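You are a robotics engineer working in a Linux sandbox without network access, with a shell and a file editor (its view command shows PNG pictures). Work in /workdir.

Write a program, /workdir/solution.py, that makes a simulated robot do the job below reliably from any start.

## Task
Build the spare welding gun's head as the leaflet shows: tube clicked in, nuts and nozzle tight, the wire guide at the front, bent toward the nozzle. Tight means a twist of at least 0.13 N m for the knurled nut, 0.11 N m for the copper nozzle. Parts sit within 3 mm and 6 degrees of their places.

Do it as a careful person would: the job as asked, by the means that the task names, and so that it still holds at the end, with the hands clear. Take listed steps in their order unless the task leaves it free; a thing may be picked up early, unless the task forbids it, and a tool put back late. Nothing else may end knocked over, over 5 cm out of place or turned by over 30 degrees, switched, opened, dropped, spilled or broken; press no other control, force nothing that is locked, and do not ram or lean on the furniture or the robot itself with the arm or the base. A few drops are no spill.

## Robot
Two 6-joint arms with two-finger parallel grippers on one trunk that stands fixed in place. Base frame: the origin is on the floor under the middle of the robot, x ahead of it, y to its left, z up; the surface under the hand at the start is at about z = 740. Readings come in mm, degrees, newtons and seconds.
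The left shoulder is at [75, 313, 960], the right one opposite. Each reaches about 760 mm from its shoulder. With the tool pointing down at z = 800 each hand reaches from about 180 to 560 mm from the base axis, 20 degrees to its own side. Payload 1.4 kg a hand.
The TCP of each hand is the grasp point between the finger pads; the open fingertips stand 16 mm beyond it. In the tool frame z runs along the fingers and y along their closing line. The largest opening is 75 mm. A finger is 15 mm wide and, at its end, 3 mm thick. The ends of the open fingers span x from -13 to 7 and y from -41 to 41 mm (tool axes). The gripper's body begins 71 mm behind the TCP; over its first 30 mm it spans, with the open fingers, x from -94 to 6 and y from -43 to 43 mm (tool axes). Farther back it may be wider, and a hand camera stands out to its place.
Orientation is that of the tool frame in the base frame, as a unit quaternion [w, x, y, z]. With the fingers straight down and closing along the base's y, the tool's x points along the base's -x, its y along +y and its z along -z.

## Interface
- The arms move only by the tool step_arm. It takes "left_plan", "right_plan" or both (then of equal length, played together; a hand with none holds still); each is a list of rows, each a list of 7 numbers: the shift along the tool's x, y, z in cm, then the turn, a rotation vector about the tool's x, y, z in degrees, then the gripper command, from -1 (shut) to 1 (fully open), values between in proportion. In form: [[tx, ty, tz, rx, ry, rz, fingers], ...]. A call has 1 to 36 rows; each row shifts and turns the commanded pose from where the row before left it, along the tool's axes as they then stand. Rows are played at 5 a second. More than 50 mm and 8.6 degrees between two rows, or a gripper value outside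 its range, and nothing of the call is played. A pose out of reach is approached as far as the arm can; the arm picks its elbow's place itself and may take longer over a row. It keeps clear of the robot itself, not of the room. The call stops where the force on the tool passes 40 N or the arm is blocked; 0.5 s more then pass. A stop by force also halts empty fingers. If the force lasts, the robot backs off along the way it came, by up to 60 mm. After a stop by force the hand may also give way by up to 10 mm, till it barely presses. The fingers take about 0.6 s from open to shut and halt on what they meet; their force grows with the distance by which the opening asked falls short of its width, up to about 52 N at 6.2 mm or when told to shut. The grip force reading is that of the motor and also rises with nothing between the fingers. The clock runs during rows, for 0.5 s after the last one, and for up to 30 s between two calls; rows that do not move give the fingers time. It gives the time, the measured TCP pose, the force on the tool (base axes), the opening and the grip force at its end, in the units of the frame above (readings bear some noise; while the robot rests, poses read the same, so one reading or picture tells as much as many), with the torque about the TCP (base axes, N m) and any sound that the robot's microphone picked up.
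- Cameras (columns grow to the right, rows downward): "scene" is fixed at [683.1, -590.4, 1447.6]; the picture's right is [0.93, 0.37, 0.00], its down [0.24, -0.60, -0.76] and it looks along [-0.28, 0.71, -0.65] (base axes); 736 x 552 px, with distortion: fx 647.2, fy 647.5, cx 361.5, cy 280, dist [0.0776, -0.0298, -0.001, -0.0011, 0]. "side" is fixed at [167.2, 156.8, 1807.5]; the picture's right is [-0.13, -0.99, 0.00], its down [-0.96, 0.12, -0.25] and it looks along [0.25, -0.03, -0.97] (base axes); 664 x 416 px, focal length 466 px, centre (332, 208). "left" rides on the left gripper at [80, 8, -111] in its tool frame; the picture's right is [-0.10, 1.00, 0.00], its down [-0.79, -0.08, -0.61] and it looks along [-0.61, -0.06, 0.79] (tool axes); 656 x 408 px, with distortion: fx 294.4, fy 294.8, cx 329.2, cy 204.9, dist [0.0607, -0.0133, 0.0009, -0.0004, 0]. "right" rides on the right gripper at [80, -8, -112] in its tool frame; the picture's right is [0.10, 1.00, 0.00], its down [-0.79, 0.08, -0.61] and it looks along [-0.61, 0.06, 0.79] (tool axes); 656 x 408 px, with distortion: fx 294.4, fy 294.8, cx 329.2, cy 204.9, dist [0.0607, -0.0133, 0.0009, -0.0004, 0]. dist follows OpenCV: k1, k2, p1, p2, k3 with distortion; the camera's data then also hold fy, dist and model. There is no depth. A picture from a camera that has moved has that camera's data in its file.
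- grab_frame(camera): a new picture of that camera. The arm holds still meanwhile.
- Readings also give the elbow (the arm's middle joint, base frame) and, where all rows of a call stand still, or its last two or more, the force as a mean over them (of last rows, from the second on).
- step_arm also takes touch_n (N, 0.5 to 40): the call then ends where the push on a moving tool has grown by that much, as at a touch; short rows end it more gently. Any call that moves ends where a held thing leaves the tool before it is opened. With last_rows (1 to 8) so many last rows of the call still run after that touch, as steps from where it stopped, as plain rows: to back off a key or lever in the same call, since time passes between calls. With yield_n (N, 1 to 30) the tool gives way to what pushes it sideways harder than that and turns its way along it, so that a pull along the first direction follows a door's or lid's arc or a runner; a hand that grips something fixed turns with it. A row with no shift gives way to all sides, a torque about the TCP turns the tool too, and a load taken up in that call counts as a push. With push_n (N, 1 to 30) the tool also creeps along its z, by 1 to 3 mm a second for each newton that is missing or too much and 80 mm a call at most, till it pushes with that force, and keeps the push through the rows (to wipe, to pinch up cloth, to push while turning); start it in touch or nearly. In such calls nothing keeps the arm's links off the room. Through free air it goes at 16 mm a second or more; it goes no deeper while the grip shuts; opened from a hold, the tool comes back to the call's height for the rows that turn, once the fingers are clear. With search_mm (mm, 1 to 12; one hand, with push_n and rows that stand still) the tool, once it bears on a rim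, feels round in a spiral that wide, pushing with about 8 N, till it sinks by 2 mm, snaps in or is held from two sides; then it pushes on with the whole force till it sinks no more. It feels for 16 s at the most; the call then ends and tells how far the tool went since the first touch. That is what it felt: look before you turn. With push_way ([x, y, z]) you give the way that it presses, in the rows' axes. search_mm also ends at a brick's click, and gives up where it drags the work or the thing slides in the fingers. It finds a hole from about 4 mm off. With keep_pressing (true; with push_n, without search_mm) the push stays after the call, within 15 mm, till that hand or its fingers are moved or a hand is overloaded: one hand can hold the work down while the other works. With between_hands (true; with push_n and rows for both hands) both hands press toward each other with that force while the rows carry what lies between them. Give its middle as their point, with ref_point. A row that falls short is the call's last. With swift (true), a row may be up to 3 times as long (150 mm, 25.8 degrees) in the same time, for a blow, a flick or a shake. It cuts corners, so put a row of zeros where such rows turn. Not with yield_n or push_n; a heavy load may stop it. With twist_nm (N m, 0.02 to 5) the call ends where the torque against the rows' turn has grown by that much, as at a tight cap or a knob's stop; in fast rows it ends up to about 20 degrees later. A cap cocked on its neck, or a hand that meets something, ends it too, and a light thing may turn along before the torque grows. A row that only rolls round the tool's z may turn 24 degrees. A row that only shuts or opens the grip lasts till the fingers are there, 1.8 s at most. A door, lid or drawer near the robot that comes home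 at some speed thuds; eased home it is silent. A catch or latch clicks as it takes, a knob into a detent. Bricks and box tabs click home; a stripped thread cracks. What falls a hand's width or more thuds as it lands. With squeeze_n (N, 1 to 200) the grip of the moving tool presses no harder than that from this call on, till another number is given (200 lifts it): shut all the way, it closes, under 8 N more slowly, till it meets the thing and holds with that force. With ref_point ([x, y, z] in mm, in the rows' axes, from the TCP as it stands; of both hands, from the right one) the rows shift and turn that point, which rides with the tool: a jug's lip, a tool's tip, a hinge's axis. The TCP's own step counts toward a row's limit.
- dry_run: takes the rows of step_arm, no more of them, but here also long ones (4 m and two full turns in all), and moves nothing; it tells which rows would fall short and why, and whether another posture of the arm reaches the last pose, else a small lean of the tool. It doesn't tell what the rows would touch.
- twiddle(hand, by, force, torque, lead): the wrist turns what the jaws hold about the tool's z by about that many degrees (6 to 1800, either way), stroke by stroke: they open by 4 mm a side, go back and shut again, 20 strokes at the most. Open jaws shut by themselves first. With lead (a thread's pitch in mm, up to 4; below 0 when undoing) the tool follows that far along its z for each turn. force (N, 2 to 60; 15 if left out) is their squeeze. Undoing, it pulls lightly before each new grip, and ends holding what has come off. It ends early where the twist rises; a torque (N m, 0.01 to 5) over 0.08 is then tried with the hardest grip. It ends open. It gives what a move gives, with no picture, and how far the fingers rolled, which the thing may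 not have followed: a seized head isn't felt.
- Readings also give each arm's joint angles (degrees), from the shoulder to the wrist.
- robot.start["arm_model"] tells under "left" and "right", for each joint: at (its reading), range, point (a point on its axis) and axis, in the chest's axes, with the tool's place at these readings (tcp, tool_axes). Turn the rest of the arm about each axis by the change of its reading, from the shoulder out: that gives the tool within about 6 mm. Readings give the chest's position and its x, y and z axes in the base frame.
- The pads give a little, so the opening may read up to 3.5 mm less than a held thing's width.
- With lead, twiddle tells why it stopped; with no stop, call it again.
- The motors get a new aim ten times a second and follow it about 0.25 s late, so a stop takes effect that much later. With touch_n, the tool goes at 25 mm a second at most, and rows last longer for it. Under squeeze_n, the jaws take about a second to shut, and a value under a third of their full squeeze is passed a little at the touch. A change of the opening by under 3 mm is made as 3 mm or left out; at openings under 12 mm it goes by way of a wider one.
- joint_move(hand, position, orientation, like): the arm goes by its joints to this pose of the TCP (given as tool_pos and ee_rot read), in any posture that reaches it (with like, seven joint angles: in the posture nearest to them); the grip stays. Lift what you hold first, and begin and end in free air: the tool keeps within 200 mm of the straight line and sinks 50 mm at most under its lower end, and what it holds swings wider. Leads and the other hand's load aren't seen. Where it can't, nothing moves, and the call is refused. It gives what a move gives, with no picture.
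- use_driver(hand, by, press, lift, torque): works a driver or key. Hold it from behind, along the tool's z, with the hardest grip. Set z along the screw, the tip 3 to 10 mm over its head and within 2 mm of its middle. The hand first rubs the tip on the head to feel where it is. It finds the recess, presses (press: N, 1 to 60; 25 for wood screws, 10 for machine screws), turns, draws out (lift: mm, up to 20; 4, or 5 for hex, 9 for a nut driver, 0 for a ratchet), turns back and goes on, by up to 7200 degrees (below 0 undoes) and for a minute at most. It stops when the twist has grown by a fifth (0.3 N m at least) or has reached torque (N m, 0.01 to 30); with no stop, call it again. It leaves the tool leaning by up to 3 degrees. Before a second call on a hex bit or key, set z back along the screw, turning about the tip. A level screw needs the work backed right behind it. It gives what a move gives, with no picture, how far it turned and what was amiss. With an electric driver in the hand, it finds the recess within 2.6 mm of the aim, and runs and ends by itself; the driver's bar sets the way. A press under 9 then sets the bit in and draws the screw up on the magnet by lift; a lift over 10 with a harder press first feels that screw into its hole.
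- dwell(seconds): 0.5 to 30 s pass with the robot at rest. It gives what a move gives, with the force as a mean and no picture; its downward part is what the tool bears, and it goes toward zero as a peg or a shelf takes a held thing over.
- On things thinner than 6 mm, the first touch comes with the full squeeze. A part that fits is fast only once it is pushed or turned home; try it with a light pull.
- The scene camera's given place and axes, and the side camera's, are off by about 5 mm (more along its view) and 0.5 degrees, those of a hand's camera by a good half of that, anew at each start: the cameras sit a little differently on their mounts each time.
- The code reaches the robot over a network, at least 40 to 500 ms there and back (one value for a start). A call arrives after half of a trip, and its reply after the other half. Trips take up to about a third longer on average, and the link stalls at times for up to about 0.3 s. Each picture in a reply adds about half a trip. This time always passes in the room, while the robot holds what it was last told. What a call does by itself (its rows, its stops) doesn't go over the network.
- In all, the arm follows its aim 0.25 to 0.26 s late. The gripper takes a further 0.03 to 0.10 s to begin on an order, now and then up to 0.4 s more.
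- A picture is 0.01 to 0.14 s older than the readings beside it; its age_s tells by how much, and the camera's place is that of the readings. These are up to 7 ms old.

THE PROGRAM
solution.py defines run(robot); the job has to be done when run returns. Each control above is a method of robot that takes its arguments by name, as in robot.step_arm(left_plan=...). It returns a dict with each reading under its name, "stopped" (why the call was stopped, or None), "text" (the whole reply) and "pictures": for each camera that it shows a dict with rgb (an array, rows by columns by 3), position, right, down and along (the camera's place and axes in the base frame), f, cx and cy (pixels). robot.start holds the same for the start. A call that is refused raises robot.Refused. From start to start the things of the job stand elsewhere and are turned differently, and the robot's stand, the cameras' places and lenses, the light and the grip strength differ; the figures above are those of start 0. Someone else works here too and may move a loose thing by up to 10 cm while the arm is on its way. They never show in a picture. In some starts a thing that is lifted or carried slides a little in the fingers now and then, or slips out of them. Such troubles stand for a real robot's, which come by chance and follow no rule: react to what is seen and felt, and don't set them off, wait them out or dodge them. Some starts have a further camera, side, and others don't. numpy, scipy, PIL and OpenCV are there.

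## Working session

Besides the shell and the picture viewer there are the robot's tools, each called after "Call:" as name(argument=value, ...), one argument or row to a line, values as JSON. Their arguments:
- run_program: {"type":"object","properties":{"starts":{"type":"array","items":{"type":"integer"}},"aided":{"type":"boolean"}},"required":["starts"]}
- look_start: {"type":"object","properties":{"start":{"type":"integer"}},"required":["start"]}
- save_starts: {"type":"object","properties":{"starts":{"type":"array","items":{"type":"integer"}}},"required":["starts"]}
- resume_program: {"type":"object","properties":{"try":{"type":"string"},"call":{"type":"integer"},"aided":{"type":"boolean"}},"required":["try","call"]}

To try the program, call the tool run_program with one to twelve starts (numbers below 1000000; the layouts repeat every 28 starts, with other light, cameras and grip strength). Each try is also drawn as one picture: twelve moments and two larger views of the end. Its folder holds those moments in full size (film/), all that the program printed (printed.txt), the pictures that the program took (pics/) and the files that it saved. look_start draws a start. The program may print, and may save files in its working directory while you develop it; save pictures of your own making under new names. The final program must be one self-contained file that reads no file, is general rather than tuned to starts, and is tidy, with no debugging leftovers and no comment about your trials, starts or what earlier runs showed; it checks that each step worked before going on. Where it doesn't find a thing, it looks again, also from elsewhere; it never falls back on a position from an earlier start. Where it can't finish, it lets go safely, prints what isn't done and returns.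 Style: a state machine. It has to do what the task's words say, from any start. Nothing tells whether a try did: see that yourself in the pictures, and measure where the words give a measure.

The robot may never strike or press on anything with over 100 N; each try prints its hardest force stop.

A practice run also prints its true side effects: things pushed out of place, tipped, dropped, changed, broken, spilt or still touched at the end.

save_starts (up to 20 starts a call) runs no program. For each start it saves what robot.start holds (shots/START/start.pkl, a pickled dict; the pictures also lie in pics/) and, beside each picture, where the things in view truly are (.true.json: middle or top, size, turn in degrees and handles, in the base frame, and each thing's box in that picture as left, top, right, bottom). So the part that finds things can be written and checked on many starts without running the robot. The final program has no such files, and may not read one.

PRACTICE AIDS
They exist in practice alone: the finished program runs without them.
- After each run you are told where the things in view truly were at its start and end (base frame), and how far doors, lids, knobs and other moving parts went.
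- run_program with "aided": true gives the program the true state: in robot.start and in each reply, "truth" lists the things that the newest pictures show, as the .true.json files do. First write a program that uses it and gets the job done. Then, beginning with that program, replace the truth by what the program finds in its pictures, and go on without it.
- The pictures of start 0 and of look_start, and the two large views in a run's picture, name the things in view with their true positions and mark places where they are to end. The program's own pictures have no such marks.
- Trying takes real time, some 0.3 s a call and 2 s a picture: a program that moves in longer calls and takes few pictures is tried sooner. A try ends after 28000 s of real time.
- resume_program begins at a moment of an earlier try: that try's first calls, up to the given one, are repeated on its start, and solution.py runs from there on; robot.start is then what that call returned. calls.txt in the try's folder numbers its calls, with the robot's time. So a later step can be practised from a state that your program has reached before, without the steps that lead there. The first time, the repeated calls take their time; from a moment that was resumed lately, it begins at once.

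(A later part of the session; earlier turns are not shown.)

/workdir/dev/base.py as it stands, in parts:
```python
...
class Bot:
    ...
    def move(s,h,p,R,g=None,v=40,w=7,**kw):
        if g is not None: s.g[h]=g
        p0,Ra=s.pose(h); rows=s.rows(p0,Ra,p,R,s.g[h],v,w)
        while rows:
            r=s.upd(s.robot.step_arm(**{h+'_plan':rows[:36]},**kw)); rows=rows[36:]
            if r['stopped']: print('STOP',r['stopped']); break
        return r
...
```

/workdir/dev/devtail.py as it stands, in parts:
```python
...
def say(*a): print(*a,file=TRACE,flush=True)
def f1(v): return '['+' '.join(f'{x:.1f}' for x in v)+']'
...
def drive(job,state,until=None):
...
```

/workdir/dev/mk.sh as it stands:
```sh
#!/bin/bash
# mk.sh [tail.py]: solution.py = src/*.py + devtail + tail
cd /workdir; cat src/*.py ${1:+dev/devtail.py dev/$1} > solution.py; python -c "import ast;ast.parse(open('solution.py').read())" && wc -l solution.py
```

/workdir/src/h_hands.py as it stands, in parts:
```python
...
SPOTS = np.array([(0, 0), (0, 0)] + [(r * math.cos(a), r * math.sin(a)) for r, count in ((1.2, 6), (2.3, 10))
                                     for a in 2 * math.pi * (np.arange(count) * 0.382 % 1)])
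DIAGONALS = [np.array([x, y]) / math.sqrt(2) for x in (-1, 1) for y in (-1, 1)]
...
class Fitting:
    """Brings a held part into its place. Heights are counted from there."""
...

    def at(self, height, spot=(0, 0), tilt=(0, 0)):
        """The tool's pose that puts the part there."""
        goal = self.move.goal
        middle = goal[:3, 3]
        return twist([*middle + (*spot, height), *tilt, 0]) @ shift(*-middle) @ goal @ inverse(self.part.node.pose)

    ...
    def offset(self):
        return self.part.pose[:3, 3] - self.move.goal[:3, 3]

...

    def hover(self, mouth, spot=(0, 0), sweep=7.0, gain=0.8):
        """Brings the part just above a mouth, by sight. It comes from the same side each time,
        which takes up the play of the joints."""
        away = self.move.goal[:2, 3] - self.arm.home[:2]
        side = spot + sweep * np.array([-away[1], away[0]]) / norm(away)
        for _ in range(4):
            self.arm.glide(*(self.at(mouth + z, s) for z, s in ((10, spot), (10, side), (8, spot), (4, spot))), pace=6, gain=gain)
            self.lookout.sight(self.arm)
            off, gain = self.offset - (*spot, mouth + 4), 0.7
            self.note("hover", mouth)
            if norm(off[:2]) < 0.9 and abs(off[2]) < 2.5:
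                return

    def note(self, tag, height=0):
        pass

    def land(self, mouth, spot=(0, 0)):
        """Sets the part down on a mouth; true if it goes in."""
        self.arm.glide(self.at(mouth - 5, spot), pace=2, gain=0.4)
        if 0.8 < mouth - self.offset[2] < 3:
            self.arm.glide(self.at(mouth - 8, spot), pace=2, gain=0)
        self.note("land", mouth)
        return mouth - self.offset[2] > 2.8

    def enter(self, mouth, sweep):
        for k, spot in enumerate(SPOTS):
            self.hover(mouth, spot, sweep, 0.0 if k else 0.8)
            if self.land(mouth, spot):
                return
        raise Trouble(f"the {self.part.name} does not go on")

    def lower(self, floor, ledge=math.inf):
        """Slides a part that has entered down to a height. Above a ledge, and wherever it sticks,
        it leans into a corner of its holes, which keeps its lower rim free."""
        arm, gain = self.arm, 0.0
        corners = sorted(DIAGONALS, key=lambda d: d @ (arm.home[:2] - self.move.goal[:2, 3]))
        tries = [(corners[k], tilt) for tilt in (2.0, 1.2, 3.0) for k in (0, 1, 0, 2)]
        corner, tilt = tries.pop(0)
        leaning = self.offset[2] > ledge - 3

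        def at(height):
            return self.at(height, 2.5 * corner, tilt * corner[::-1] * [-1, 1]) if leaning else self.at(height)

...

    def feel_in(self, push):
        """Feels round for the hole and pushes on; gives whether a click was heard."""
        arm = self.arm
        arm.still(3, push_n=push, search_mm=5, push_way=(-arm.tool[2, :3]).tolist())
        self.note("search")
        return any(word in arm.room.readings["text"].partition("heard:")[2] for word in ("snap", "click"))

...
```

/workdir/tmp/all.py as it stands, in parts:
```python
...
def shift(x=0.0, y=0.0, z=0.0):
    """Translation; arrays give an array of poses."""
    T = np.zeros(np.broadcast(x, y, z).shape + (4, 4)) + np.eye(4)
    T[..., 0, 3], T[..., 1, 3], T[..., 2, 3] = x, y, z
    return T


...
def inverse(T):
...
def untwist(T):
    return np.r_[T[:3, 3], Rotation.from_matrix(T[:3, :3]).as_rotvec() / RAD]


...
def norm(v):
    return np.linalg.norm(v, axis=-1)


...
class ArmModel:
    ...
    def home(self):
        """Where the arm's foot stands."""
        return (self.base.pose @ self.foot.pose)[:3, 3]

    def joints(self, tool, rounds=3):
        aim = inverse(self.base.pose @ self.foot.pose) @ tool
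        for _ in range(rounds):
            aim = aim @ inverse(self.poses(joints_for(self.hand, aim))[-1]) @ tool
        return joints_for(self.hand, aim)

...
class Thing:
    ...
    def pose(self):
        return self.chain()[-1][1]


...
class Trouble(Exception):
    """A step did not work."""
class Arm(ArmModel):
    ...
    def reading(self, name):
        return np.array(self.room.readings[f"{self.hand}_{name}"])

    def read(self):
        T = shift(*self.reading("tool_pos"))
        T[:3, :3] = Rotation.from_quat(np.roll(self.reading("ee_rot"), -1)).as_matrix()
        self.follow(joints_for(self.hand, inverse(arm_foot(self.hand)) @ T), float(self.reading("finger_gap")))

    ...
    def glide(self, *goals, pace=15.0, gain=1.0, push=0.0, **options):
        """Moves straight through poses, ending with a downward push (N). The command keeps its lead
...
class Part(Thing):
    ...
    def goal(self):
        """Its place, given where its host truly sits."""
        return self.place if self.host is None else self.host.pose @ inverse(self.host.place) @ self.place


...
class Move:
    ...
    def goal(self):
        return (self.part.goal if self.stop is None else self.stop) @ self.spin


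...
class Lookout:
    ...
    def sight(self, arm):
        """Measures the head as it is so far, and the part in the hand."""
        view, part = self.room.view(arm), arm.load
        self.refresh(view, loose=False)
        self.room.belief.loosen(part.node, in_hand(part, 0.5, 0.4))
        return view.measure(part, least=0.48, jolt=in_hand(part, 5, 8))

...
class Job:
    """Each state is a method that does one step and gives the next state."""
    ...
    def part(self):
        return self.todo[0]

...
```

```bash
cd /workdir; cat dev/e3.py dev/f2.py | cut -c1-220; for r in 016 017 018 019 020 021; do echo "== $r"; tail -n 12 runs/${r}_start0/printed.txt | cut -c1-150; done; ls runs/018_start0
```

```text
def run(robot):
    b=Bot(robot)
    np.set_printoptions(precision=2,suppress=True,linewidth=200)
    b.jmove('right',np.array([300,-330,1000.]),R0)
    # right camera looks at left gripper
    C=np.array([380,60,960.])
    R=toolR(75,55,0); pr=view_pose('right',C+[0,0,40],340,R,(0,-.38)); print(pr,margin('right',pr,R))
    b.jmove('left',C,toolR(-37,0,0)); b.jmove('right',pr,R)
    for roll,g in ((0,1),(45,1),(-50,1),(-100,1),(100,-1),(20,-1)):
        b.move('left',C,toolR(-37,0,roll),g=g); b.upd(robot.dwell(seconds=.5)); b.shot('right','grip')
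    b.move('left',C,toolR(-37,0,0),g=1)
    b.jmove('right',np.array([300,-330,1000.]),R0)
    # small steps
    h='left'; P=np.array([480,20,930.]); R=toolR(-33,35,0); b.jmove(h,P,R)
    p,Rm=b.pose(h); print('jmove err',p-P,np.degrees(R2rv(Rm@R.T)))
    b.upd(robot.dwell(seconds=1)); p,Rm=b.pose(h); print('dwell err',p-P)
    for ax in range(3):
        out=[]
        for sg in [1]*6+[-1]*12+[1]*6:
            d=np.zeros(3); d[ax]=sg*1.0
            b.upd(robot.step_arm(left_plan=[[*(R.T@d/10).tolist(),0,0,0,1]]))
            out.append(b.pose(h)[0]-P)
        print('axis',ax); print(np.array(out).T)
    b.save()
from lib import *
def mount(h):
    s=SIDE[h]; r=np.array([-.0970*s,.9953,0]);a=np.array([-.6085,-.0593*s,.7913]); r/=norm(r); a-=r*(a@r); a/=norm(a)
    T=shift(80,7.8*s,-111.4); T[:3,:3]=np.c_[r,np.cross(a,r),a]; return T
P=[]
for s in range(28):
    d=start(s)
    for h in HANDS:
        p=Picture(d['pictures'][h]); p.colours=None; P.append((p,h,d[h+'_finger_gap']))
zo=np.array([14,8,2,-4,-10,-16,-24,-32,-40.]); to=np.interp(-zo,[-16,0,14,50],[2.9,5.5,9.3,22])
zi=np.array([14,8,2,-4,-10,-17,-25.]); xi=np.interp(-zi,[-16,0,19,35],[-6,-25,-45,-70]); ti=0*zi
th=np.r_[to,ti,16.]
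def jaws(th,gap):
    S=Shape()
    for s in (-1,1):
        for poly in (np.c_[0*zo+6.5,s*(gap/2+th[:9]),zo],np.c_[xi,s*(gap/2+th[9:16]),zi]):
            for a,b in zip(poly,poly[1:]): S._add(a+np.array([.17,.5,.83])[:,None]*(b-a),(b-a)/norm(b-a),EX,EX)
        S._add(np.array([[6,s*(gap/2+t),th[16]] for t in (.9,1.3,1.7)]),EY,EX,EX)
    return S
C=np.diag([3,3,3,.3,.3,.3])**2
for it in range(5):
    H=np.eye(17)*.05; g=np.zeros(17); D=[];Q=[]; ms=[]
    for p,h,gap in P:
        G=inverse(mount(h)); m=Match(p,jaws(th,gap),G,C); D.append(untwist(mount(h)@m.pose)); Q.append(m.quality); ms.append(m)
    D=np.array(D); mean=np.median(D,0)
    for (p,h,gap),m in zip(P,ms):
        M=m.pose@inverse(twist(mean)); uv,n,J=p.edge_model(jaws(th,gap),M); off,cl=p.edge_offsets(uv,n,4)
        j=(cl*np.exp(-.5*(off/3)**2)).argmax(1); k=np.arange(len(j)); e=off[k,j]; w=cl[k,j]/(1+(e/1.)**2)
        K=np.array([((p.edge_model(jaws(th+.01*v,gap),M)[0]-uv)*n).sum(1)*100 for v in np.eye(17)]).T
        H+=K.T@(K*w[:,None]); g+=K.T@(w*e)
    th+=np.linalg.solve(H,g); print(mean,D.std(0),np.percentile(Q,[0,10,50]),th)
print(D[0::2].mean(0),D[1::2].mean(0),xi)
o=np.argsort(Q)[[0,1,2,30]]
tile([overlay(P[i][0],[(jaws(th,P[i][2]),ms[i].pose)],1.6) for i in o],2)
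== 016
[53] up      off [-0.7 -0.9 -6.2 -1.2  0.6  0. ] lead [4.2 0.2 1.9] F [-3.7  0.4 -3. ]
[54] (-1.5, 0, 0) off [ 0.7 -0.8 -8.6 -1.5  0.   0. ] lead [ 3.  -0.  -7.5] F [ 4.  -0.1  5.1]
[55] up      off [ 0.8 -0.9 -7.3 -0.5  1.1 -0. ] lead [ 3.  -0.   3.2] F [-0.9  0.1 -2.1]
[56] (0, 1.5, 0) off [ 0.9 -0.8 -8.8 -0.1  0.9  0.1] lead [ 3.  -0.  -7.3] F [ 5.3 -0.8  5.4]
[57] up      off [-0.7 -0.2 -7.4  0.1 -0.7  0.1] lead [ 4.1 -0.5  3.1] F [ 3.3 -0.9  0.2]
[58] (0, -1.5, 0) off [-0.2 -0.3 -8.6  0.7 -1.2  0.1] lead [ 3.8 -0.2 -7.6] F [ 3.5 -0.6  3.9]
[59] up      off [-0.  -1.2 -7.4 -0.1 -0.3  0.1] lead [3.8 0.4 3.3] F [ 1.7 -0.8 -2. ]
[60] (0, 0, 0) off [  0.6  -0.8 -14.6   0.1  -0.3   0. ] lead [ 3.2  0.  -1.5] F [ 0.5  0.3 -0.3]
[61] up      off [ 0.5 -0.9 -8.5 -0.1 -0.2  0.7] lead [3.3 0.  4.4] F [ 3.8  0.  -1.6]
[62] (0, 0, 1) off [  0.1  -0.6 -15.1  -0.   -0.1   0.7] lead [ 3.6 -0.2 -1. ] F [ 0.4 -0.5 -0.4]
[63] up      off [-0.1 -1.5 -5.2 -0.2  0.2 -0.6] lead [3.7 0.8 1. ] F [-2.5  0.3 -1.7]
[64] (0, 0, -1) off [ -1.3   0.  -13.8   0.   -0.   -0.7] lead [ 5.  -0.8 -2.3] F [ 5.2 -3.   0.3]
== 017
[67] hover   off [ 1.9 -3.   0.6 -0.5  0.3  0. ] lead [-1.1  1.7  3.3] F [-2.5  0.6  0.1]
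[68] stir2   off [ 1.  -2.4  0.4  0.3 -0.1  0.2] lead [-0.1  1.3 -6.5] F [1.4 0.  1.9]
[69] hover   off [ 1.  -2.3  5.3  0.  -0.   0.1] lead [-0.1  1.1 -1.5] F [-0.1  0.3  0.3]
[70] stir3.5 off [ 0.9 -0.2  1.   0.5 -0.2  0.3] lead [ 0.  -0.8 -7.1] F [ 6.5 -3.3  4.4]
[71] hover   off [ 1.6 -3.3  1.5 -0.4  0.1  0.2] lead [1.2 0.5 2.3] F [ 1.   0.5 -0.4]
[72] stir2   off [ 1.8 -2.8  0.6 -0.  -0.2  0.3] lead [ 1.2  0.2 -6.7] F [ 0.9 -0.8  2.9]
[73] hover   off [ 1.7 -2.3  3.2 -0.3  0.1  0.3] lead [ 1.2 -0.4  0.7] F [ 1.5 -0.5  0.8]
[74] stir3.5 off [ 2.6 -2.2  0.2  0.6 -0.3  0.2] lead [ 0.4 -0.2 -6.3] F [-4.8  1.6  0.7]
[75] hover   off [ 4.   2.6  6.4  0.3 -0.1  0.2] lead [ 1.  -0.7 -2.5] F [ 0.1  0.8 -0.8]
[76] stir5   off [ 4.7  3.7  0.6  0.6 -0.3  0.2] lead [ 0.3 -1.7 -6.7] F [ 4.4 -0.4  3.1]
[77] hover   off [ 4.   2.1  5.7  0.1 -0.1  0.1] lead [ 1.  -0.2 -1.9] F [ 0.1  0.  -0.4]
[78] stir3.5 off [ 4.8  3.   0.3  0.8 -0.3  0.2] lead [ 0.3 -0.9 -6.4] F [-0.9  0.2  1.2]
== 018
[54] A8 f0   off [ 1.6 -0.6 -8.5 -0.2  0.4  0.5] lead [ 9.2  0.5 -3.7] F [-3.   3.7  1.2]
[55] A8 f0   off [-1.7  1.2 -8.5 -0.2 -0.3 -0.2] lead [-2.2  2.5 -3.6] F [-3.  -0.2 -0.2]
[56] A8 f0   off [ 1.9 -0.6 -8.4  1.2 -0.2  0.2] lead [ 5.  -6.2 -3.7] F [2.9 1.2 2.3]
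[57] A8 f0   off [-0.9  1.1 -8.5 -1.   0.5  0.2] lead [ 4.   6.4 -3.7] F [-4.2  2.   0.4]
[58] A8 f0   off [-0.   0.  -8.3  1.5 -0.7 -0.1] lead [-1.2 -6.4 -3.7] F [ 2.7 -1.1  1.5]
[59] A8 f0   off [  1.5  -0.6 -14.9  -0.9   0.8   0.3] lead [8.4 3.6 2.6] F [0.6 1.5 0.2]
[62] plain   off [  0.8  -0.1 -14.3  -0.4   0.7   0.1] lead [4.9 1.7 0. ] F [ 0.8  0.6 -0.1]
[65] plain   off [  0.7  -0.2 -14.8  -0.4   0.7  -0.1] lead [5.  1.8 0.5] F [ 2.  -0.5  0.8]
[68] plain   off [  0.9  -0.5 -14.9  -0.3   0.6  -0.1] lead [4.8 2.1 0.7] F [ 1.4  0.  -0.4]
[71] plain   off [  1.1  -0.5 -13.8  -0.3   0.5   0. ] lead [ 4.6  2.2 -0.4] F [0.7 0.7 0.1]
[74] plain   off [  1.1  -0.5 -14.1  -0.3   0.6   0. ] lead [ 4.6  2.1 -0.1] F [ 0.5  0.8 -0.3]
[77] plain   off [  1.1  -0.3 -13.7  -0.3   0.5   0. ] lead [ 4.6  2.  -0.5] F [0.2 0.3 0.6]
== 019
[72] (0, -6) off [  1.1  -1.4 -26.6   0.4  -0.   -0.1] lead [ 1.8 -4.7  4.5] F [ 3.3 -1.  -0.6]
        seen [  0.2  -0.5 -27.7   0.4   0.   -0.1]  gun only [  0.2  -0.5 -27.8   0.3   0.2  -0.2]
[74] (5, 5)  off [  0.9  -0.6 -23.7  -0.9   0.7  -0.1] lead [6.8 5.1 1.5] F [-2.8  2.  -0.6]
        seen [  0.4  -0.  -24.4  -1.    0.7   0.1]  gun only [  0.4  -0.  -24.4  -1.    0.9   0. ]
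[76] (-5, -5) off [ -1.   -0.4 -26.6   0.8  -0.1  -0.2] lead [-1.1 -4.6  4.5] F [ 3.6 -2.7 -0.2]
        seen [ -0.1  -0.5 -27.6   0.7   0.   -0.2]  gun only [ -0.2  -0.5 -27.6   0.7   0.3  -0.2]
[78] (5, -5) off [  1.5  -1.3 -26.1   0.8   0.2   0.1] lead [ 6.3 -3.7  4. ] F [-0.7  1.8 -1.7]
        seen [  0.5  -0.4 -27.    0.7   0.3   0.1]  gun only [  0.5  -0.4 -27.    0.7   0.6   0.1]
[80] (-5, 5) off [ -2.    0.8 -24.8  -0.4   0.3  -0.2] lead [-0.1  3.9  2.6] F [-2.   1.4 -1.5]
        seen [  0.    0.1 -25.4  -0.4   0.4  -0.3]  gun only [  0.    0.1 -25.4  -0.5   0.6  -0.3]
[82] (0, 0)  off [  0.7  -1.1 -26.7  -0.4   0.3  -0.1] lead [2.1 0.8 4.6] F [ 8.2 -1.2 -0.4]
        seen [  0.3  -0.7 -28.6  -0.6   0.4  -0.1]  gun only [  0.2  -0.6 -28.6  -0.6   0.6  -0.1]
== 020
[54] cross [4. 0.] 2.8 off [-1.1  0.3 -8.9  0.5 -0.   0.1] lead [ 0.  -0.3 -7.2] F [ 2.6 -0.5  4.6]
[57] cross [3. 3.] 5.1 off [ 0.1  0.1 -8.9  1.  -0.2  0.1] lead [ 0.  -2.8 -7.2] F [ 1.8 -0.4  3.8]
[60] cross [0. 4.] 4.1 off [ 1.3 -0.  -8.9  1.  -0.3 -0.1] lead [ 1.7 -3.9 -7.2] F [ 2.3 -0.2  4.1]
[63] cross [-3.  3.] 3.5 off [ 1.5 -0.4 -9.   0.8 -0.1 -0.1] lead [ 4.3 -2.4 -7.1] F [-0.4  2.2  3.1]
[66] cross [-4.  0.] 1.9 off [ 1.8 -0.4 -9.1  0.2  0.1  0.1] lead [ 5.1  0.2 -7. ] F [1.2 1.2 3.3]
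[71] cross [-3. -3.] 4.1 off [  0.9  -0.8 -16.6  -0.5   0.5   0.1] lead [4.7 3.3 0.4] F [-2.3  1.8 -0.9]
[74] cross [-0. -4.] 6.1 off [ 0.3  0.2 -9.4  0.   0.3  0.2] lead [ 2.6  3.7 -6.8] F [-4.   1.7  2.5]
[79] cross [ 3. -3.] 5.0 off [-1.   0.4 -9.3  0.1  0.2  0.2] lead [ 1.   2.3 -6.9] F [0.5 0.  2.4]
[82] in [0 0] 2.5 off [ 0.9 -0.8 -9.1  1.2 -0.2  0.2] lead [ 0.1 -3.  -7. ] F [-0.6  0.8  2.6]
[85] in [0 0] 4.1 off [ 1.5 -1.2 -9.   1.  -0.2  0.1] lead [ 1.4 -2.7 -7.1] F [2.2 0.2 2.9]
[88] in [0 0] 4.2 off [ 1.2 -1.1 -8.7  1.  -0.2  0.1] lead [-0.2 -2.7 -7.4] F [3.4 0.  3.3]
[91] in [0 0] 4.2 off [ 1.7 -1.1 -9.   1.  -0.2  0.1] lead [ 1.3 -2.8 -7.1] F [ 3.3 -1.   4.2]
== 021
[48] 45 3 2 z3.5 off [  0.4  -0.4 -15.2  -1.9   1.9   0.2] lead [ 4.5  2.2 -1.1] F [0.4 0.9 0. ]
[53] 45 3 2 z3.8 off [  0.7  -0.3 -15.2  -1.9   1.7   0.3] lead [ 4.2  2.1 -1.1] F [ 3.  -2.  -0.1]
[57] 60 2 3 z6.4 off [ -0.1  -0.3 -16.9  -3.2   2.2  -0. ] lead [3.8 1.6 0.6] F [1.3 0.1 0. ]
[61] 60 5 3 z6.5 off [  0.4  -0.7 -17.   -3.8   2.3   0.2] lead [4.7 4.4 0.7] F [-0.3  0.4 -0.6]
[65] 90 3 3 z5.7 off [-0.4  0.5 -8.6 -3.2  0.4  0.1] lead [ 3.1  2.3 -7.7] F [2.6 0.7 6.6]
[69] 0 3 3 z5.0 off [ 1.1 -0.2 -7.7 -0.   3.4  0.3] lead [ 4.7  0.  -8.5] F [3.5 0.3 4.6]
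[73] 135 3 3 z5.1 off [ -1.7   0.6 -15.4  -2.3  -1.6  -0.1] lead [ 2.3  1.2 -0.8] F [ 0.9 -0.5  0.9]
[77] 225 4 3 z5.4 off [-0.7  0.2 -8.   2.8 -2.   0. ] lead [ 0.7 -3.  -8. ] F [ 3.2 -1.1  4.3]
[79] 315 4 3 z3.2 off [  1.   -0.5 -18.2   2.1   2.5   0.1] lead [ 4.7 -2.5  2. ] F [ 2.6  0.2 -0.3]
[81] 45 3 4 z2.5 off [ 0.4 -0.3 -9.9 -3.7  2.9  0.3] lead [ 4.6  2.  -6.3] F [ 4.4 -0.4  5.3]
[83] 45 0 3 z6.2 off [  0.8  -0.7 -15.6  -2.2   2.1  -0.1] lead [ 2.2  0.5 -0.6] F [ 3.7 -0.2  0.9]
[87] 45 3 1 z5.8 off [  0.2  -0.1 -16.1  -1.3   1.5  -0.1] lead [ 4.6  1.8 -0.2] F [ 4.4 -0.9  1. ]
calls.txt
film
film.png
log.pkl
printed.txt
solution.py
views.pkl
```

```bash
cd /workdir; grep -n "land\|down\|TROUBLE\|FIT " runs/032_start14/trace.txt | cut -c1-120 | awk '{ if ($3=="down") { if ($5+0>0 || 1) print } else print }' | sed -n 1,200p | awk '/down/{split($0,a,"[][]"); split(a[4],b," "); printf "%s ", b[3]; next}{print ""; print $0}'; grep -n -A45 "SCREW" runs/032_start0/trace.txt | head -60 | cut -c1-170
```

```text
6:  right width 40 open 49 skew 0.0 tilt 20->20 tcp [-7.4 0.0 20.4] FIT at [29.2 -101.0 -0.1] lean 0

10:[41] t=75 FIT collimator lens

14:  [51] land   off [-0.2 0.6 -5.0] rot [-0.3 0.1 -0.1] lead [-0.0 1.5 5.5] F [2.1 1.5 0.7] 
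55.8 57.2 65.5 60.4 51.8 45.8 50.3 45.8 35.9 29.8 21.3 12.0 1.3 
33:  right width 40 open 49 skew 0.0 tilt 40->40 tcp [-11.8 0.0 18.6] FIT at [-142.0 92.7 -0.3] lean 0

35:[72] TROUBLE no clear way for the right arm

38:  right width 40 open 49 skew 0.0 tilt 40->40 tcp [-11.8 0.0 18.6] FIT at [-142.0 92.7 -0.3] lean 0

42:[84] t=150 FIT focus lens

47:  [97] land   off [0.6 0.4 -3.8] rot [0.4 0.1 -0.3] lead [-1.9 0.9 -0.2] F [2.1 1.2 -0.7] 
44.9 36.4 28.0 21.9 12.3 2.6 -0.5 
60:  right width 40 open 58 skew 0.0 tilt 35->35 tcp [-10.8 0.0 19.0] FIT at [-3.2 120.6 -0.3] lean 0

64:[124] t=212 FIT seal frame

66:  [130] land   off [-0.4 1.9 -0.1] rot [0.3 0.3 0.2] lead [-0.0 -1.1 -4.5] F [2.0 1.1 1.8] 

68:  [133] land   off [-0.1 0.7 -0.4] rot [0.1 0.2 0.0] lead [-0.3 0.3 -3.5] F [1.0 0.1 0.8] 

73:  [142] land   off [0.8 -0.3 -3.1] rot [0.5 0.2 0.1] lead [0.4 0.5 -0.7] F [-1.3 0.3 0.2] 
32.7 31.7 26.1 16.2 10.2 12.9 4.0 -0.2 
87:  right width 72 open 75 skew 0.0 tilt 30->30 tcp [-0.0 -8.7 19.3] FIT at [-143.3 -13.5 -0.1] lean 0

91:[166] t=282 FIT cover glass

94:  [174] land   off [0.7 -0.4 -4.6] rot [-0.1 -0.1 -0.2] lead [-1.6 1.8 -1.6] F [1.8 1.0 -0.5] 
17.9 3.5 -0.4 
103:  left width 40 open 49 skew 0.0 tilt 40->40 tcp [-11.8 0.0 18.6] FIT at [-311.9 26.6 -0.1] lean 0

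107:[188] t=321 FIT front plate

112:  [200] land   off [0.8 1.0 -0.8] rot [0.6 -0.5 0.2] lead [3.4 0.7 4.3] F [2.5 -2.1 0.0] 

114:  [204] land   off [0.8 0.4 -3.3] rot [0.2 -0.1 -0.1] lead [3.4 1.0 6.8] F [2.5 -1.1 -0.7] 
20.7 19.1 12.4 12.2 21.7 22.7 20.8 24.4 21.7 18.4 12.8 21.4 21.0 21.7 20.8 32.1 47.5 56.3 30.1 23.4 19.7 28.5 21.1 20.4  
143:  right width 40 open 49 skew 0.0 tilt 20->20 tcp [-7.4 0.0 20.4] FIT at [35.0 -120.0 -0.1] lean 0

147:[259] t=449 FIT front plate

152:  [271] land   off [-1.4 -0.5 0.3] rot [0.0 0.3 0.2] lead [-0.7 1.5 -3.1] F [5.4 2.5 4.2] 

156:  [278] land   off [0.4 -0.2 -8.1] rot [-0.2 -0.0 0.1] lead [-2.1 1.1 4.0] F [-0.9 -0.2 -1.5] 
11.9 1.3 
164:  right width 20 open 38 skew 0 tilt 25->25 tcp [3.0 1.8 21.8] FIT at [-21.0 -151.0 0.1] lean 0

168:[294] t=515 FIT knurled nut

171:  [303] land   off [0.2 -0.5 -4.1] rot [0.2 -0.1 -0.2] lead [-1.7 1.2 -2.5] F [2.5 1.9 1.5] 

197:[374] TROUBLE the hand was stopped while turning the knurled nut

210:[402] TROUBLE the knurled nut is not between the fingers

221:[420] TROUBLE the knurled nut is not between the fingers

230:[436] TROUBLE the knurled nut is not between the fingers

237:[448] TROUBLE the knurled nut is not between the fingers

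244:[459] TROUBLE the knurled nut is not between the fingers

251:[472] TROUBLE the knurled nut is not between the fingers

259:[488] TROUBLE the hand was stopped while turning the knurled nut

269:[505] TROUBLE the hand was stopped while turning the knurled nut
202:[335] t=522 SCREW knurled nut
203-  screwing left arc 120.0 tilt 25 tip 16.4
204-  [346] stroke 0.1 -> 120 False calls 4 gap 18.6 M 0.04 F [-9.0 2.5 0.0] off [-1.4 -0.6 -2.7]
205-  [349] stroke 0.1 -> 120 False calls 3 gap 18.6 M 0.05 F [-1.5 -0.7 0.2] off [-0.0 0.0 -0.7]
206-  [352] stroke 0.1 -> 120 False calls 3 gap 18.6 M 0.07 F [-4.4 0.1 0.0] off [0.1 0.2 -1.1]
207-  [356] stroke 0.1 -> 120 False calls 4 gap 18.6 M -0.03 F [4.9 -1.8 -0.1] off [0.0 -0.4 -0.2]
208-  [359] stroke 0.1 -> 120 False calls 3 gap 18.2 M 0.07 F [-6.2 2.1 -0.5] off [-1.2 0.2 0.2]
209-  [362] stroke 0.1 -> 120 False calls 3 gap 18.2 M 0.08 F [1.3 -1.4 0.4] off [-0.9 0.1 0.8]
210-  [365] stroke 0.1 -> 120 False calls 3 gap 18.2 M -0.03 F [-6.9 2.7 -0.9] off [0.6 -0.7 0.6]
211-  [368] stroke 0.1 -> 120 False calls 3 gap 17.9 M -0.02 F [-5.3 1.3 0.8] off [-0.7 -0.4 1.7]
212-  [371] stroke 0.1 -> 120 False calls 3 gap 17.9 M 0.07 F [2.1 -2.5 0.2] off [-0.7 0.2 1.5]
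213-  [375] stroke 0.1 -> 120 False calls 4 gap 17.9 M -0.02 F [-8.1 2.4 0.5] off [0.0 -0.2 0.7]
214-  [378] stroke 0.1 -> 120 False calls 3 gap 17.9 M 0.08 F [-2.0 -0.1 -0.1] off [-0.2 -0.1 -0.0]
215-  [381] stroke 0.1 -> 120 False calls 3 gap 17.9 M 0.1 F [-0.1 -0.5 -0.6] off [-0.4 0.0 0.6]
216-  [384] stroke 0.1 -> 120 False calls 3 gap 17.9 M 0.02 F [-3.7 0.1 0.5] off [-1.0 -0.1 0.5]
217-  [387] stroke 0.1 -> 120 False calls 3 gap 17.9 M 0.02 F [-4.7 1.0 -0.3] off [-0.4 0.0 0.7]
218-  [390] stroke 0.1 -> 120 False calls 3 gap 17.9 M 0.01 F [2.1 -0.7 -0.2] off [0.8 -0.3 1.3]
219-  [394] stroke 0.1 -> 120 False calls 4 gap 17.9 M 0.06 F [3.9 -1.9 1.3] off [1.2 -0.4 1.0]
220-  [397] stroke 0.1 -> 120 False calls 3 gap 17.9 M 0.0 F [-3.7 -0.2 -0.1] off [-0.7 -0.1 -0.5]
221-   [400] stopped: stopped in row 18 (left hand): the held thing left the tool (c=m)
222-[400] TROUBLE the hand was stopped while turning the knurled nut
223-[400] t=736 RECOVER knurled nut
224-[402] t=740 CHECK knurled nut
225-  inspect [0.1 -0.1 -0.6 -0.4 -0.3 -0.0] v66 knur q0.81 c0.91 n80 [498.0, 94.0, 889.0] yaw 92.0 tilt 0 z [879.0, 900.0]
226-== checkpoint 5s call 403 t=739.7 real=1092
227:[403] t=740 SCREW knurled nut
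228-  screwing left arc 120.0 tilt 25 tip 16.4
229-[409] TROUBLE the knurled nut is not between the fingers
230-[409] t=751 RECOVER knurled nut
231-[411] t=754 CHECK knurled nut
232-  inspect [0.2 -0.2 -0.5 0.1 0.1 -0.0] v68 knur q0.77 c0.95 n80 [498.0, 94.0, 889.0] yaw 88.0 tilt 0 z [879.0, 900.0]
233-== checkpoint 5s call 412 t=754.5 real=1116
234:[412] t=754 SCREW knurled nut
235-  screwing left arc 120.0 tilt 25 tip 16.4
236-   [419] stopped: stopped in row 9 (left hand): the torque grew by the amount asked (c=m)
237-  [419] stroke 0.1 -> 53 True calls 2 gap 17.9 M -0.06 F [0.3 -1.3 0.8] off [-0.8 -0.0 -1.3]
238-[421] TROUBLE the knurled nut is not between the fingers
239-[421] t=771 RECOVER knurled nut
240-[423] t=774 CHECK knurled nut
241-  inspect [0.1 -0.1 -0.7 0.2 -0.1 -0.0] v70 knur q0.78 c0.95 n79 [498.0, 94.0, 889.0] yaw 52.0 tilt 0 z [879.0, 900.0]
242-== checkpoint 5s call 424 t=774.3 real=1159
243:[424] t=774 SCREW knurled nut
244-  screwing left arc 120.0 tilt 25 tip 16.4
245-[430] TROUBLE the knurled nut is not between the fingers
246-[430] t=782 RECOVER knurled nut
247-[432] t=786 CHECK knurled nut
248-  inspect [0.1 -0.1 -0.7 0.1 -0.2 -0.0] v72 knur q0.78 c0.94 n80 [498.0, 94.0, 889.0] yaw 52.0 tilt 0 z [879.0, 900.0]
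249-== checkpoint 5s call 433 t=785.5 real=1182
250:[433] t=786 SCREW knurled nut
251-  screwing left arc 120.0 tilt 25 tip 16.4
252-   [441] stopped: stopped in row 3 (left hand): the torque grew by the amount asked (c=m)
253-  [441] stroke 0.1 -> 7 True calls 2 gap 18.2 M -0.09 F [-3.3 1.9 -1.4] off [-0.6 -0.3 -2.4]
254-[443] TROUBLE the knurled nut is not between the fingers
255-[443] t=798 RECOVER knurled nut
256-[445] t=801 CHECK knurled nut
257-  inspect [0.1 -0.0 -0.7 0.0 -0.1 -0.0] v74 knur q0.74 c0.96 n78 [498.0, 94.0, 889.0] yaw 41.0 tilt 0 z [879.0, 900.0]
258-== checkpoint 5s call 446 t=800.8 real=1211
259:[446] t=801 SCREW knurled nut
260-  screwing left arc 120.0 tilt 25 tip 16.4
261-   [454] stopped: stopped in row 3 (left hand): the torque grew by the amount asked (c=m)
```

```bash
cd /workdir; python - <<'EOF'
def sub(path, old, new, count=1):
    s=open(path).read(); assert s.count(old)>=1, (path, old); open(path,'w').write(s.replace(old,new,count))
h='src/h_hands.py'
s=open(h).read()
i=s.index('    def hover('); j=s.index('    def feel_in(')
s=s[:i]+'''    def hover(self, mouth, spot=(0, 0), sweep=7.0, gain=0.8):
        """Brings the part just above a mouth, by sight. It comes from the same side each time, which
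        takes up the play of the joints. What it still misses by is kept as the trim of the next moves."""
        away = self.move.goal[:2, 3] - self.arm.home[:2]
        side = spot + sweep * np.array([-away[1], away[0]]) / norm(away)
        for _ in range(4):
            self.arm.glide(*(self.at(mouth + z, s) for z, s in ((10, spot), (10, side), (8, spot), (4, spot))), pace=6, gain=gain)
            self.lookout.sight(self.arm)
            off, gain = self.offset - (*spot, mouth + 4), 0.7
            self.trim = off * [0.4, 0.4, 1]
            self.note("hover", mouth)
            if norm(off[:2]) < 0.9 and abs(off[2]) < 3:
                return

    def note(self, tag, height=0):
        pass

    def slide(self, *stations, **options):
        """Moves through (height, spot, tilt) with no correction, so the part presses on what is in its way."""
        self.arm.glide(*(shift(*-self.trim) @ self.at(*station) for station in stations), gain=0, **options)

    def land(self, mouth, spot=(0, 0)):
        """Sets the part down on a mouth; true if it goes in."""
        self.slide((mouth - 5, spot), pace=2)
        if 0.8 < mouth - self.offset[2] < 3:
            self.slide((mouth - 8, spot), pace=2)
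        self.note("land", mouth)
        return mouth - self.offset[2] > 2.8

    def enter(self, mouth, sweep):
        for k, spot in enumerate(SPOTS):
            self.hover(mouth, spot, sweep, 0.0 if k else 0.8)
            if self.land(mouth, spot):
                return
        raise Trouble(f"the {self.part.name} does not go on")

    def lower(self, floor, ledge=math.inf):
        pass

'''+s[j:]
s=s.replace('''    def at(self, height, spot=(0, 0), tilt=(0, 0)):''','''    def at(self, height, spot=(0, 0), tilt=(0, 0, 0)):''').replace('''*tilt, 0]) @ shift(*-middle)''','''*tilt]) @ shift(*-middle)''')
open(h,'w').write(s)
EOF
cat > dev/ledge.py <<'EOF'
def _lower(self,floor,ledge=0):
    rng=np.random.default_rng(int(abs(self.arm.q[0])*1000)); arm=self.arm
    near=sorted(range(4),key=lambda k:DIAGONALS[k]@(self.move.goal[:2,3]-arm.home[:2]))
    for trial in range(20):
        bias=rng.normal(0,[.6,.6,.3]); sp=rng.normal(0,.5,2)
        off=(3,7)[trial%2]; tilt=(2.5,3.5,4.5)[trial%3]; k=rng.integers(4); c=DIAGONALS[near[k]]
        def st(h,c,off,tilt,yaw=0): return (h,sp+off*c,bias+[-tilt*c[1],tilt*c[0],yaw])
        h0=self.offset[2]
        self.slide(st(h0,c,off,tilt),st(ledge-8,c,off,tilt),pace=3,spin=2)
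        rot=untwist(self.part.pose@inverse(self.move.goal))[3:]
        res=[self.offset[2]-ledge]; F=arm.reading('wrist_force')[2]
        for n in range(8):
            if res[-1]<-2.5: break
            c=DIAGONALS[near[(k+n)%4]]
            self.slide(*[st(ledge-7,c,off,t,y) for t,y in ((1.5,0),(2.2,1),(3,-1),(3.8,1),(4.6,-1),(5.4,1))],pace=5,spin=1.2)
            res.append(self.offset[2]-ledge)
        say(f"LEDGE off {off} tilt {tilt} corner {k} h0 {h0-ledge:.1f} rot {f1(rot)} F {F} res {f1(res)}")
        h=ledge+1
        for n in range(5):
            self.slide((h,),pace=5)
            if self.offset[2]>ledge+1.5: break
            h+=max(2,ledge+3-self.offset[2])
        if self.offset[2]>ledge+7.5: self.enter(self.part.rise,7)
    raise SystemExit
Fitting.lower=_lower
def run(robot):
    job=Job(robot)
    try: drive(job,job.survey)
    except SystemExit: pass
EOF
dev/mk.sh ledge.py; nohup sh -c 'for i in 1 2 3 4; do sleep 60; top -b -n1 | head -14; done' > tmp/top.txt 2>&1 &
```

```text
1993 solution.py
```

Call:
run_program(
  starts=[0,14,4,9,3,21],
)

```text
start 0: the program ran to its end; ended at 504 s after 213 calls; force stops 0; side effects: gh collimator is still touched; picture: runs/033_start0/film.png
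truly, at the start (base frame, mm): collimator lens middle [354.0, 302.0, 746.0], turned 110.0 degrees; focus lens middle [538.0, 261.0, 746.0], turned 149.0 degrees; seal frame middle [503.0, 400.0, 744.0], turned 180.0 degrees; cover glass middle [614.0, 359.0, 746.0], turned 39.0 degrees; front plate middle [368.0, 173.0, 752.0], turned -41.0 degrees; guide arm middle [563.0, 161.0, 746.0], turned 60.0 degrees; wire guide middle [561.0, -182.0, 800.0], turned -90.0 degrees; knurled nut middle [448.0, 187.0, 750.0], turned -75.0 degrees; knurled nut middle [378.0, 87.0, 750.0], turned 177.0 degrees; scale tube middle [483.0, -182.0, 783.0], turned -90.0 degrees; copper nozzle middle [397.0, -244.0, 749.0], turned 171.0 degrees; blue work t-shirt middle [496.0, -558.0, 777.0], its own corners (two of the hem, then the upper outer ends) [[398.0, -598.0, 742.0], [491.0, -525.0, 743.0], [405.0, -445.0, 741.0], [448.0, -615.0, 741.0]], the middle of its top edge [603.0, -456.0, 742.0], 14% lying open
truly, at the end (base frame, mm): collimator lens middle [498.0, 67.0, 888.0], turned -91.0 degrees; focus lens middle [538.0, 261.0, 746.0], turned 149.0 degrees; seal frame middle [503.0, 400.0, 744.0], turned 180.0 degrees; cover glass middle [614.0, 359.0, 746.0], turned 39.0 degrees; front plate middle [368.0, 173.0, 752.0], turned -41.0 degrees; guide arm middle [563.0, 161.0, 746.0], turned 60.0 degrees; wire guide middle [561.0, -182.0, 800.0], turned -90.0 degrees; knurled nut middle [448.0, 187.0, 750.0], turned -75.0 degrees; knurled nut middle [378.0, 87.0, 750.0], turned 177.0 degrees; scale tube middle [483.0, -182.0, 783.0], turned -90.0 degrees; copper nozzle middle [397.0, -244.0, 749.0], turned 171.0 degrees; gun leaflet middle [785.0, 16.0, 873.0], turned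 -83.0 degrees; blue work t-shirt middle [496.0, -558.0, 777.0], its own corners (two of the hem, then the upper outer ends) [[398.0, -598.0, 742.0], [491.0, -525.0, 743.0], [405.0, -445.0, 741.0], [448.0, -615.0, 741.0]], the middle of its top edge [603.0, -456.0, 742.0], 14% lying open
end: calls 213 t=504.4 real=822 todo 11

start 14: the program ran to its end; ended at 338 s after 170 calls; force stops 0; side effects: gh collimator is still touched; picture: runs/033_start14/film.png
truly, at the start (base frame, mm): collimator lens middle [397.0, -111.0, 746.0], turned -1.0 degrees; focus lens middle [591.0, 60.0, 746.0], turned -155.0 degrees; seal frame middle [619.0, -79.0, 744.0], turned 155.0 degrees; cover glass middle [485.0, 61.0, 746.0], turned -47.0 degrees; front plate middle [525.0, 230.0, 752.0], turned 168.0 degrees; guide arm middle [439.0, -186.0, 746.0], turned -116.0 degrees; wire guide middle [561.0, -332.0, 800.0], turned -90.0 degrees; knurled nut middle [373.0, 48.0, 750.0], turned 120.0 degrees; knurled nut middle [347.0, -61.0, 750.0], turned -91.0 degrees; scale tube middle [483.0, -332.0, 783.0], turned -90.0 degrees; copper nozzle middle [410.0, -246.0, 758.0], turned -96.0 degrees
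truly, at the end (base frame, mm): collimator lens middle [497.0, -82.0, 889.0], turned 90.0 degrees; focus lens middle [591.0, 60.0, 746.0], turned -155.0 degrees; seal frame middle [619.0, -79.0, 744.0], turned 155.0 degrees; cover glass middle [485.0, 61.0, 746.0], turned -47.0 degrees; front plate middle [525.0, 230.0, 752.0], turned 168.0 degrees; guide arm middle [439.0, -186.0, 746.0], turned -116.0 degrees; wire guide middle [561.0, -332.0, 800.0], turned -90.0 degrees; knurled nut middle [373.0, 48.0, 750.0], turned 120.0 degrees; knurled nut middle [347.0, -61.0, 750.0], turned -91.0 degrees; scale tube middle [483.0, -332.0, 783.0], turned -90.0 degrees; copper nozzle middle [410.0, -246.0, 758.0], turned -96.0 degrees; gun leaflet middle [786.0, -89.0, 873.0], turned -90.0 degrees
end: calls 170 t=337.5 real=506 todo 11

start 4: the program ran to its end; ended at 216 s after 121 calls; force stops 0; side effects: gh collimator is still touched; picture: runs/033_start4/film.png
truly, at the start (base frame, mm): collimator lens middle [347.0, 443.0, 746.0], turned 79.0 degrees; focus lens middle [199.0, 435.0, 746.0], turned -129.0 degrees; seal frame middle [490.0, 395.0, 744.0], turned 157.0 degrees; cover glass middle [195.0, 580.0, 746.0], turned 153.0 degrees; front plate middle [576.0, 309.0, 752.0], turned 152.0 degrees; guide arm middle [439.0, 125.0, 746.0], turned 139.0 degrees; wire guide middle [632.0, 162.0, 800.0], turned -45.0 degrees; knurled nut middle [230.0, 296.0, 750.0], turned -50.0 degrees; knurled nut middle [321.0, 257.0, 750.0], turned 81.0 degrees; scale tube middle [576.0, 107.0, 783.0], turned -45.0 degrees; copper nozzle middle [579.0, 29.0, 758.0], turned -36.0 degrees; gun leaflet middle [625.0, 516.0, 873.0], turned -47.0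 degrees
truly, at the end (base frame, mm): collimator lens middle [411.0, 294.0, 887.0], turned -45.0 degrees; focus lens middle [199.0, 435.0, 746.0], turned -129.0 degrees; seal frame middle [490.0, 395.0, 744.0], turned 157.0 degrees; cover glass middle [195.0, 580.0, 746.0], turned 153.0 degrees; front plate middle [576.0, 309.0, 752.0], turned 152.0 degrees; guide arm middle [439.0, 125.0, 746.0], turned 139.0 degrees; wire guide middle [632.0, 162.0, 800.0], turned -45.0 degrees; knurled nut middle [230.0, 296.0, 750.0], turned -50.0 degrees; knurled nut middle [321.0, 257.0, 750.0], turned 81.0 degrees; scale tube middle [576.0, 107.0, 783.0], turned -45.0 degrees; copper nozzle middle [579.0, 29.0, 758.0], turned -36.0 degrees; gun leaflet middle [625.0, 516.0, 873.0], turned -47.0 degrees
end: calls 121 t=216.1 real=322 todo 11

start 9: the program ran to its end; ended at 429 s after 226 calls; force stops 0; side effects: gh collimator is still touched; picture: runs/033_start9/film.png
truly, at the start (base frame, mm): collimator lens middle [442.0, 306.0, 746.0], turned -104.0 degrees; focus lens middle [327.0, -54.0, 746.0], turned 52.0 degrees; seal frame middle [502.0, 104.0, 744.0], turned -160.0 degrees; cover glass middle [316.0, 125.0, 746.0], turned -42.0 degrees; front plate middle [339.0, 247.0, 752.0], turned 53.0 degrees; guide arm middle [412.0, -457.0, 746.0], turned 104.0 degrees; wire guide middle [561.0, -332.0, 800.0], turned -90.0 degrees; knurled nut middle [393.0, -43.0, 750.0], turned -77.0 degrees; knurled nut middle [426.0, -163.0, 750.0], turned 62.0 degrees; scale tube middle [483.0, -332.0, 783.0], turned -90.0 degrees; copper nozzle middle [373.0, -228.0, 758.0], turned -89.0 degrees
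truly, at the end (base frame, mm): collimator lens middle [406.0, 441.0, 951.0], turned -162.0 degrees; focus lens middle [327.0, -54.0, 746.0], turned 52.0 degrees; seal frame middle [502.0, 104.0, 744.0], turned -160.0 degrees; cover glass middle [316.0, 125.0, 746.0], turned -42.0 degrees; front plate middle [339.0, 247.0, 752.0], turned 53.0 degrees; guide arm middle [412.0, -457.0, 746.0], turned 104.0 degrees; wire guide middle [561.0, -332.0, 800.0], turned -90.0 degrees; knurled nut middle [393.0, -43.0, 750.0], turned -77.0 degrees; knurled nut middle [426.0, -163.0, 750.0], turned 62.0 degrees; scale tube middle [483.0, -332.0, 783.0], turned -90.0 degrees; copper nozzle middle [373.0, -228.0, 758.0], turned -89.0 degrees; blue work t-shirt middle [496.0, -709.0, 777.0], its own corners (two of the hem, then the upper outer ends) [[397.0, -749.0, 742.0], [490.0, -675.0, 743.0], [405.0, -595.0, 741.0], [448.0, -765.0, 741.0]], the middle of its top edge [603.0, -606.0, 742.0], 14% lying open
[46] Trouble in take: the collimator lens is not between the fingers.
[50] Trouble in approach: the collimator lens is not where it was.
[75] Trouble in find: the left arm was stopped on its way.
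[100] Trouble in find: the left arm was stopped on its way.
[125] Trouble in find: the left arm was stopped on its way.
[150] Trouble in find: the left arm was stopped on its way.
[175] Trouble in find: the left arm was stopped on its way.
[200] Trouble in find: the left arm was stopped on its way.
[225] Trouble in find: the left arm was stopped on its way.
Not done: collimator lens.
Not done: focus lens.
Not done: seal frame.
Not done: cover glass.
Not done: front plate.
Not done: knurled nut.
Not done: knurled nut.
Not done: scale tube.
Not done: guide arm.
Not done: copper nozzle.
Not done: wire guide.
Trouble: the left arm was stopped on its way.
end: calls 226 t=428.9 real=700 todo 11

start 3: the program ran to its end; ended at 174 s after 103 calls; force stops 0; side effects: gh collimator is still touched; picture: runs/033_start3/film.png
truly, at the start (base frame, mm): collimator lens middle [618.0, 73.0, 746.0], turned 21.0 degrees; focus lens middle [476.0, 317.0, 746.0], turned -155.0 degrees; seal frame middle [366.0, 237.0, 744.0], turned -48.0 degrees; cover glass middle [568.0, 288.0, 746.0], turned -80.0 degrees; front plate middle [542.0, 188.0, 752.0], turned -142.0 degrees; guide arm middle [370.0, -335.0, 746.0], turned -24.0 degrees; wire guide middle [561.0, -232.0, 800.0], turned -90.0 degrees; knurled nut middle [461.0, 181.0, 750.0], turned -27.0 degrees; knurled nut middle [379.0, 61.0, 750.0], turned -77.0 degrees; scale tube middle [483.0, -232.0, 783.0], turned -90.0 degrees; copper nozzle middle [321.0, -225.0, 758.0], turned -104.0 degrees
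truly, at the end (base frame, mm): collimator lens middle [498.0, 18.0, 888.0], turned -90.0 degrees; focus lens middle [476.0, 317.0, 746.0], turned -155.0 degrees; seal frame middle [366.0, 237.0, 744.0], turned -48.0 degrees; cover glass middle [568.0, 288.0, 746.0], turned -80.0 degrees; front plate middle [542.0, 188.0, 752.0], turned -142.0 degrees; guide arm middle [370.0, -335.0, 746.0], turned -24.0 degrees; wire guide middle [561.0, -232.0, 800.0], turned -90.0 degrees; knurled nut middle [461.0, 181.0, 750.0], turned -27.0 degrees; knurled nut middle [379.0, 61.0, 750.0], turned -77.0 degrees; scale tube middle [483.0, -232.0, 783.0], turned -90.0 degrees; copper nozzle middle [321.0, -225.0, 758.0], turned -104.0 degrees; gun leaflet middle [779.0, 7.0, 873.0], turned -89.0 degrees; blue work t-shirt middle [496.0, -608.0, 777.0], its own corners (two of the hem, then the upper outer ends) [[398.0, -648.0, 742.0], [491.0, -575.0, 743.0], [405.0, -495.0, 741.0], [448.0, -665.0, 741.0]], the middle of its top edge [603.0, -506.0, 742.0], 14% lying open
end: calls 103 t=173.4 real=255 todo 11

start 21: the program ran to its end; ended at 319 s after 161 calls; force stops 0; side effects: gh collimator is still touched; picture: runs/033_start21/film.png
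truly, at the start (base frame, mm): collimator lens middle [316.0, 280.0, 746.0], turned -18.0 degrees; focus lens middle [439.0, 274.0, 746.0], turned 78.0 degrees; seal frame middle [633.0, 351.0, 744.0], turned 35.0 degrees; cover glass middle [577.0, 234.0, 746.0], turned -142.0 degrees; front plate middle [634.0, -41.0, 752.0], turned -178.0 degrees; guide arm middle [452.0, -95.0, 746.0], turned 55.0 degrees; wire guide middle [561.0, -182.0, 800.0], turned -90.0 degrees; knurled nut middle [286.0, 205.0, 750.0], turned -54.0 degrees; knurled nut middle [451.0, -37.0, 750.0], turned -50.0 degrees; scale tube middle [483.0, -182.0, 783.0], turned -90.0 degrees; copper nozzle middle [300.0, -133.0, 758.0], turned -92.0 degrees; blue work t-shirt middle [496.0, -559.0, 777.0], its own corners (two of the hem, then the upper outer ends) [[397.0, -599.0, 742.0], [490.0, -525.0, 743.0], [405.0, -445.0, 741.0], [448.0, -615.0, 741.0]], the middle of its top edge [603.0, -456.0, 742.0], 14% lying open
truly, at the end (base frame, mm): collimator lens middle [498.0, 67.0, 892.0], turned 90.0 degrees; focus lens middle [439.0, 274.0, 746.0], turned 78.0 degrees; seal frame middle [633.0, 351.0, 744.0], turned 35.0 degrees; cover glass middle [577.0, 234.0, 746.0], turned -142.0 degrees; front plate middle [634.0, -41.0, 752.0], turned -178.0 degrees; guide arm middle [452.0, -95.0, 746.0], turned 55.0 degrees; wire guide middle [561.0, -182.0, 800.0], turned -90.0 degrees; knurled nut middle [286.0, 205.0, 750.0], turned -54.0 degrees; knurled nut middle [451.0, -37.0, 750.0], turned -50.0 degrees; scale tube middle [483.0, -182.0, 783.0], turned -90.0 degrees; copper nozzle middle [300.0, -133.0, 758.0], turned -92.0 degrees; gun leaflet middle [822.0, -20.0, 873.0], turned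 -89.0 degrees; blue work t-shirt middle [496.0, -559.0, 777.0], its own corners (two of the hem, then the upper outer ends) [[397.0, -599.0, 742.0], [490.0, -525.0, 743.0], [405.0, -445.0, 741.0], [448.0, -615.0, 741.0]], the middle of its top edge [603.0, -456.0, 742.0], 14% lying open
end: calls 161 t=318.9 real=475 todo 11
```

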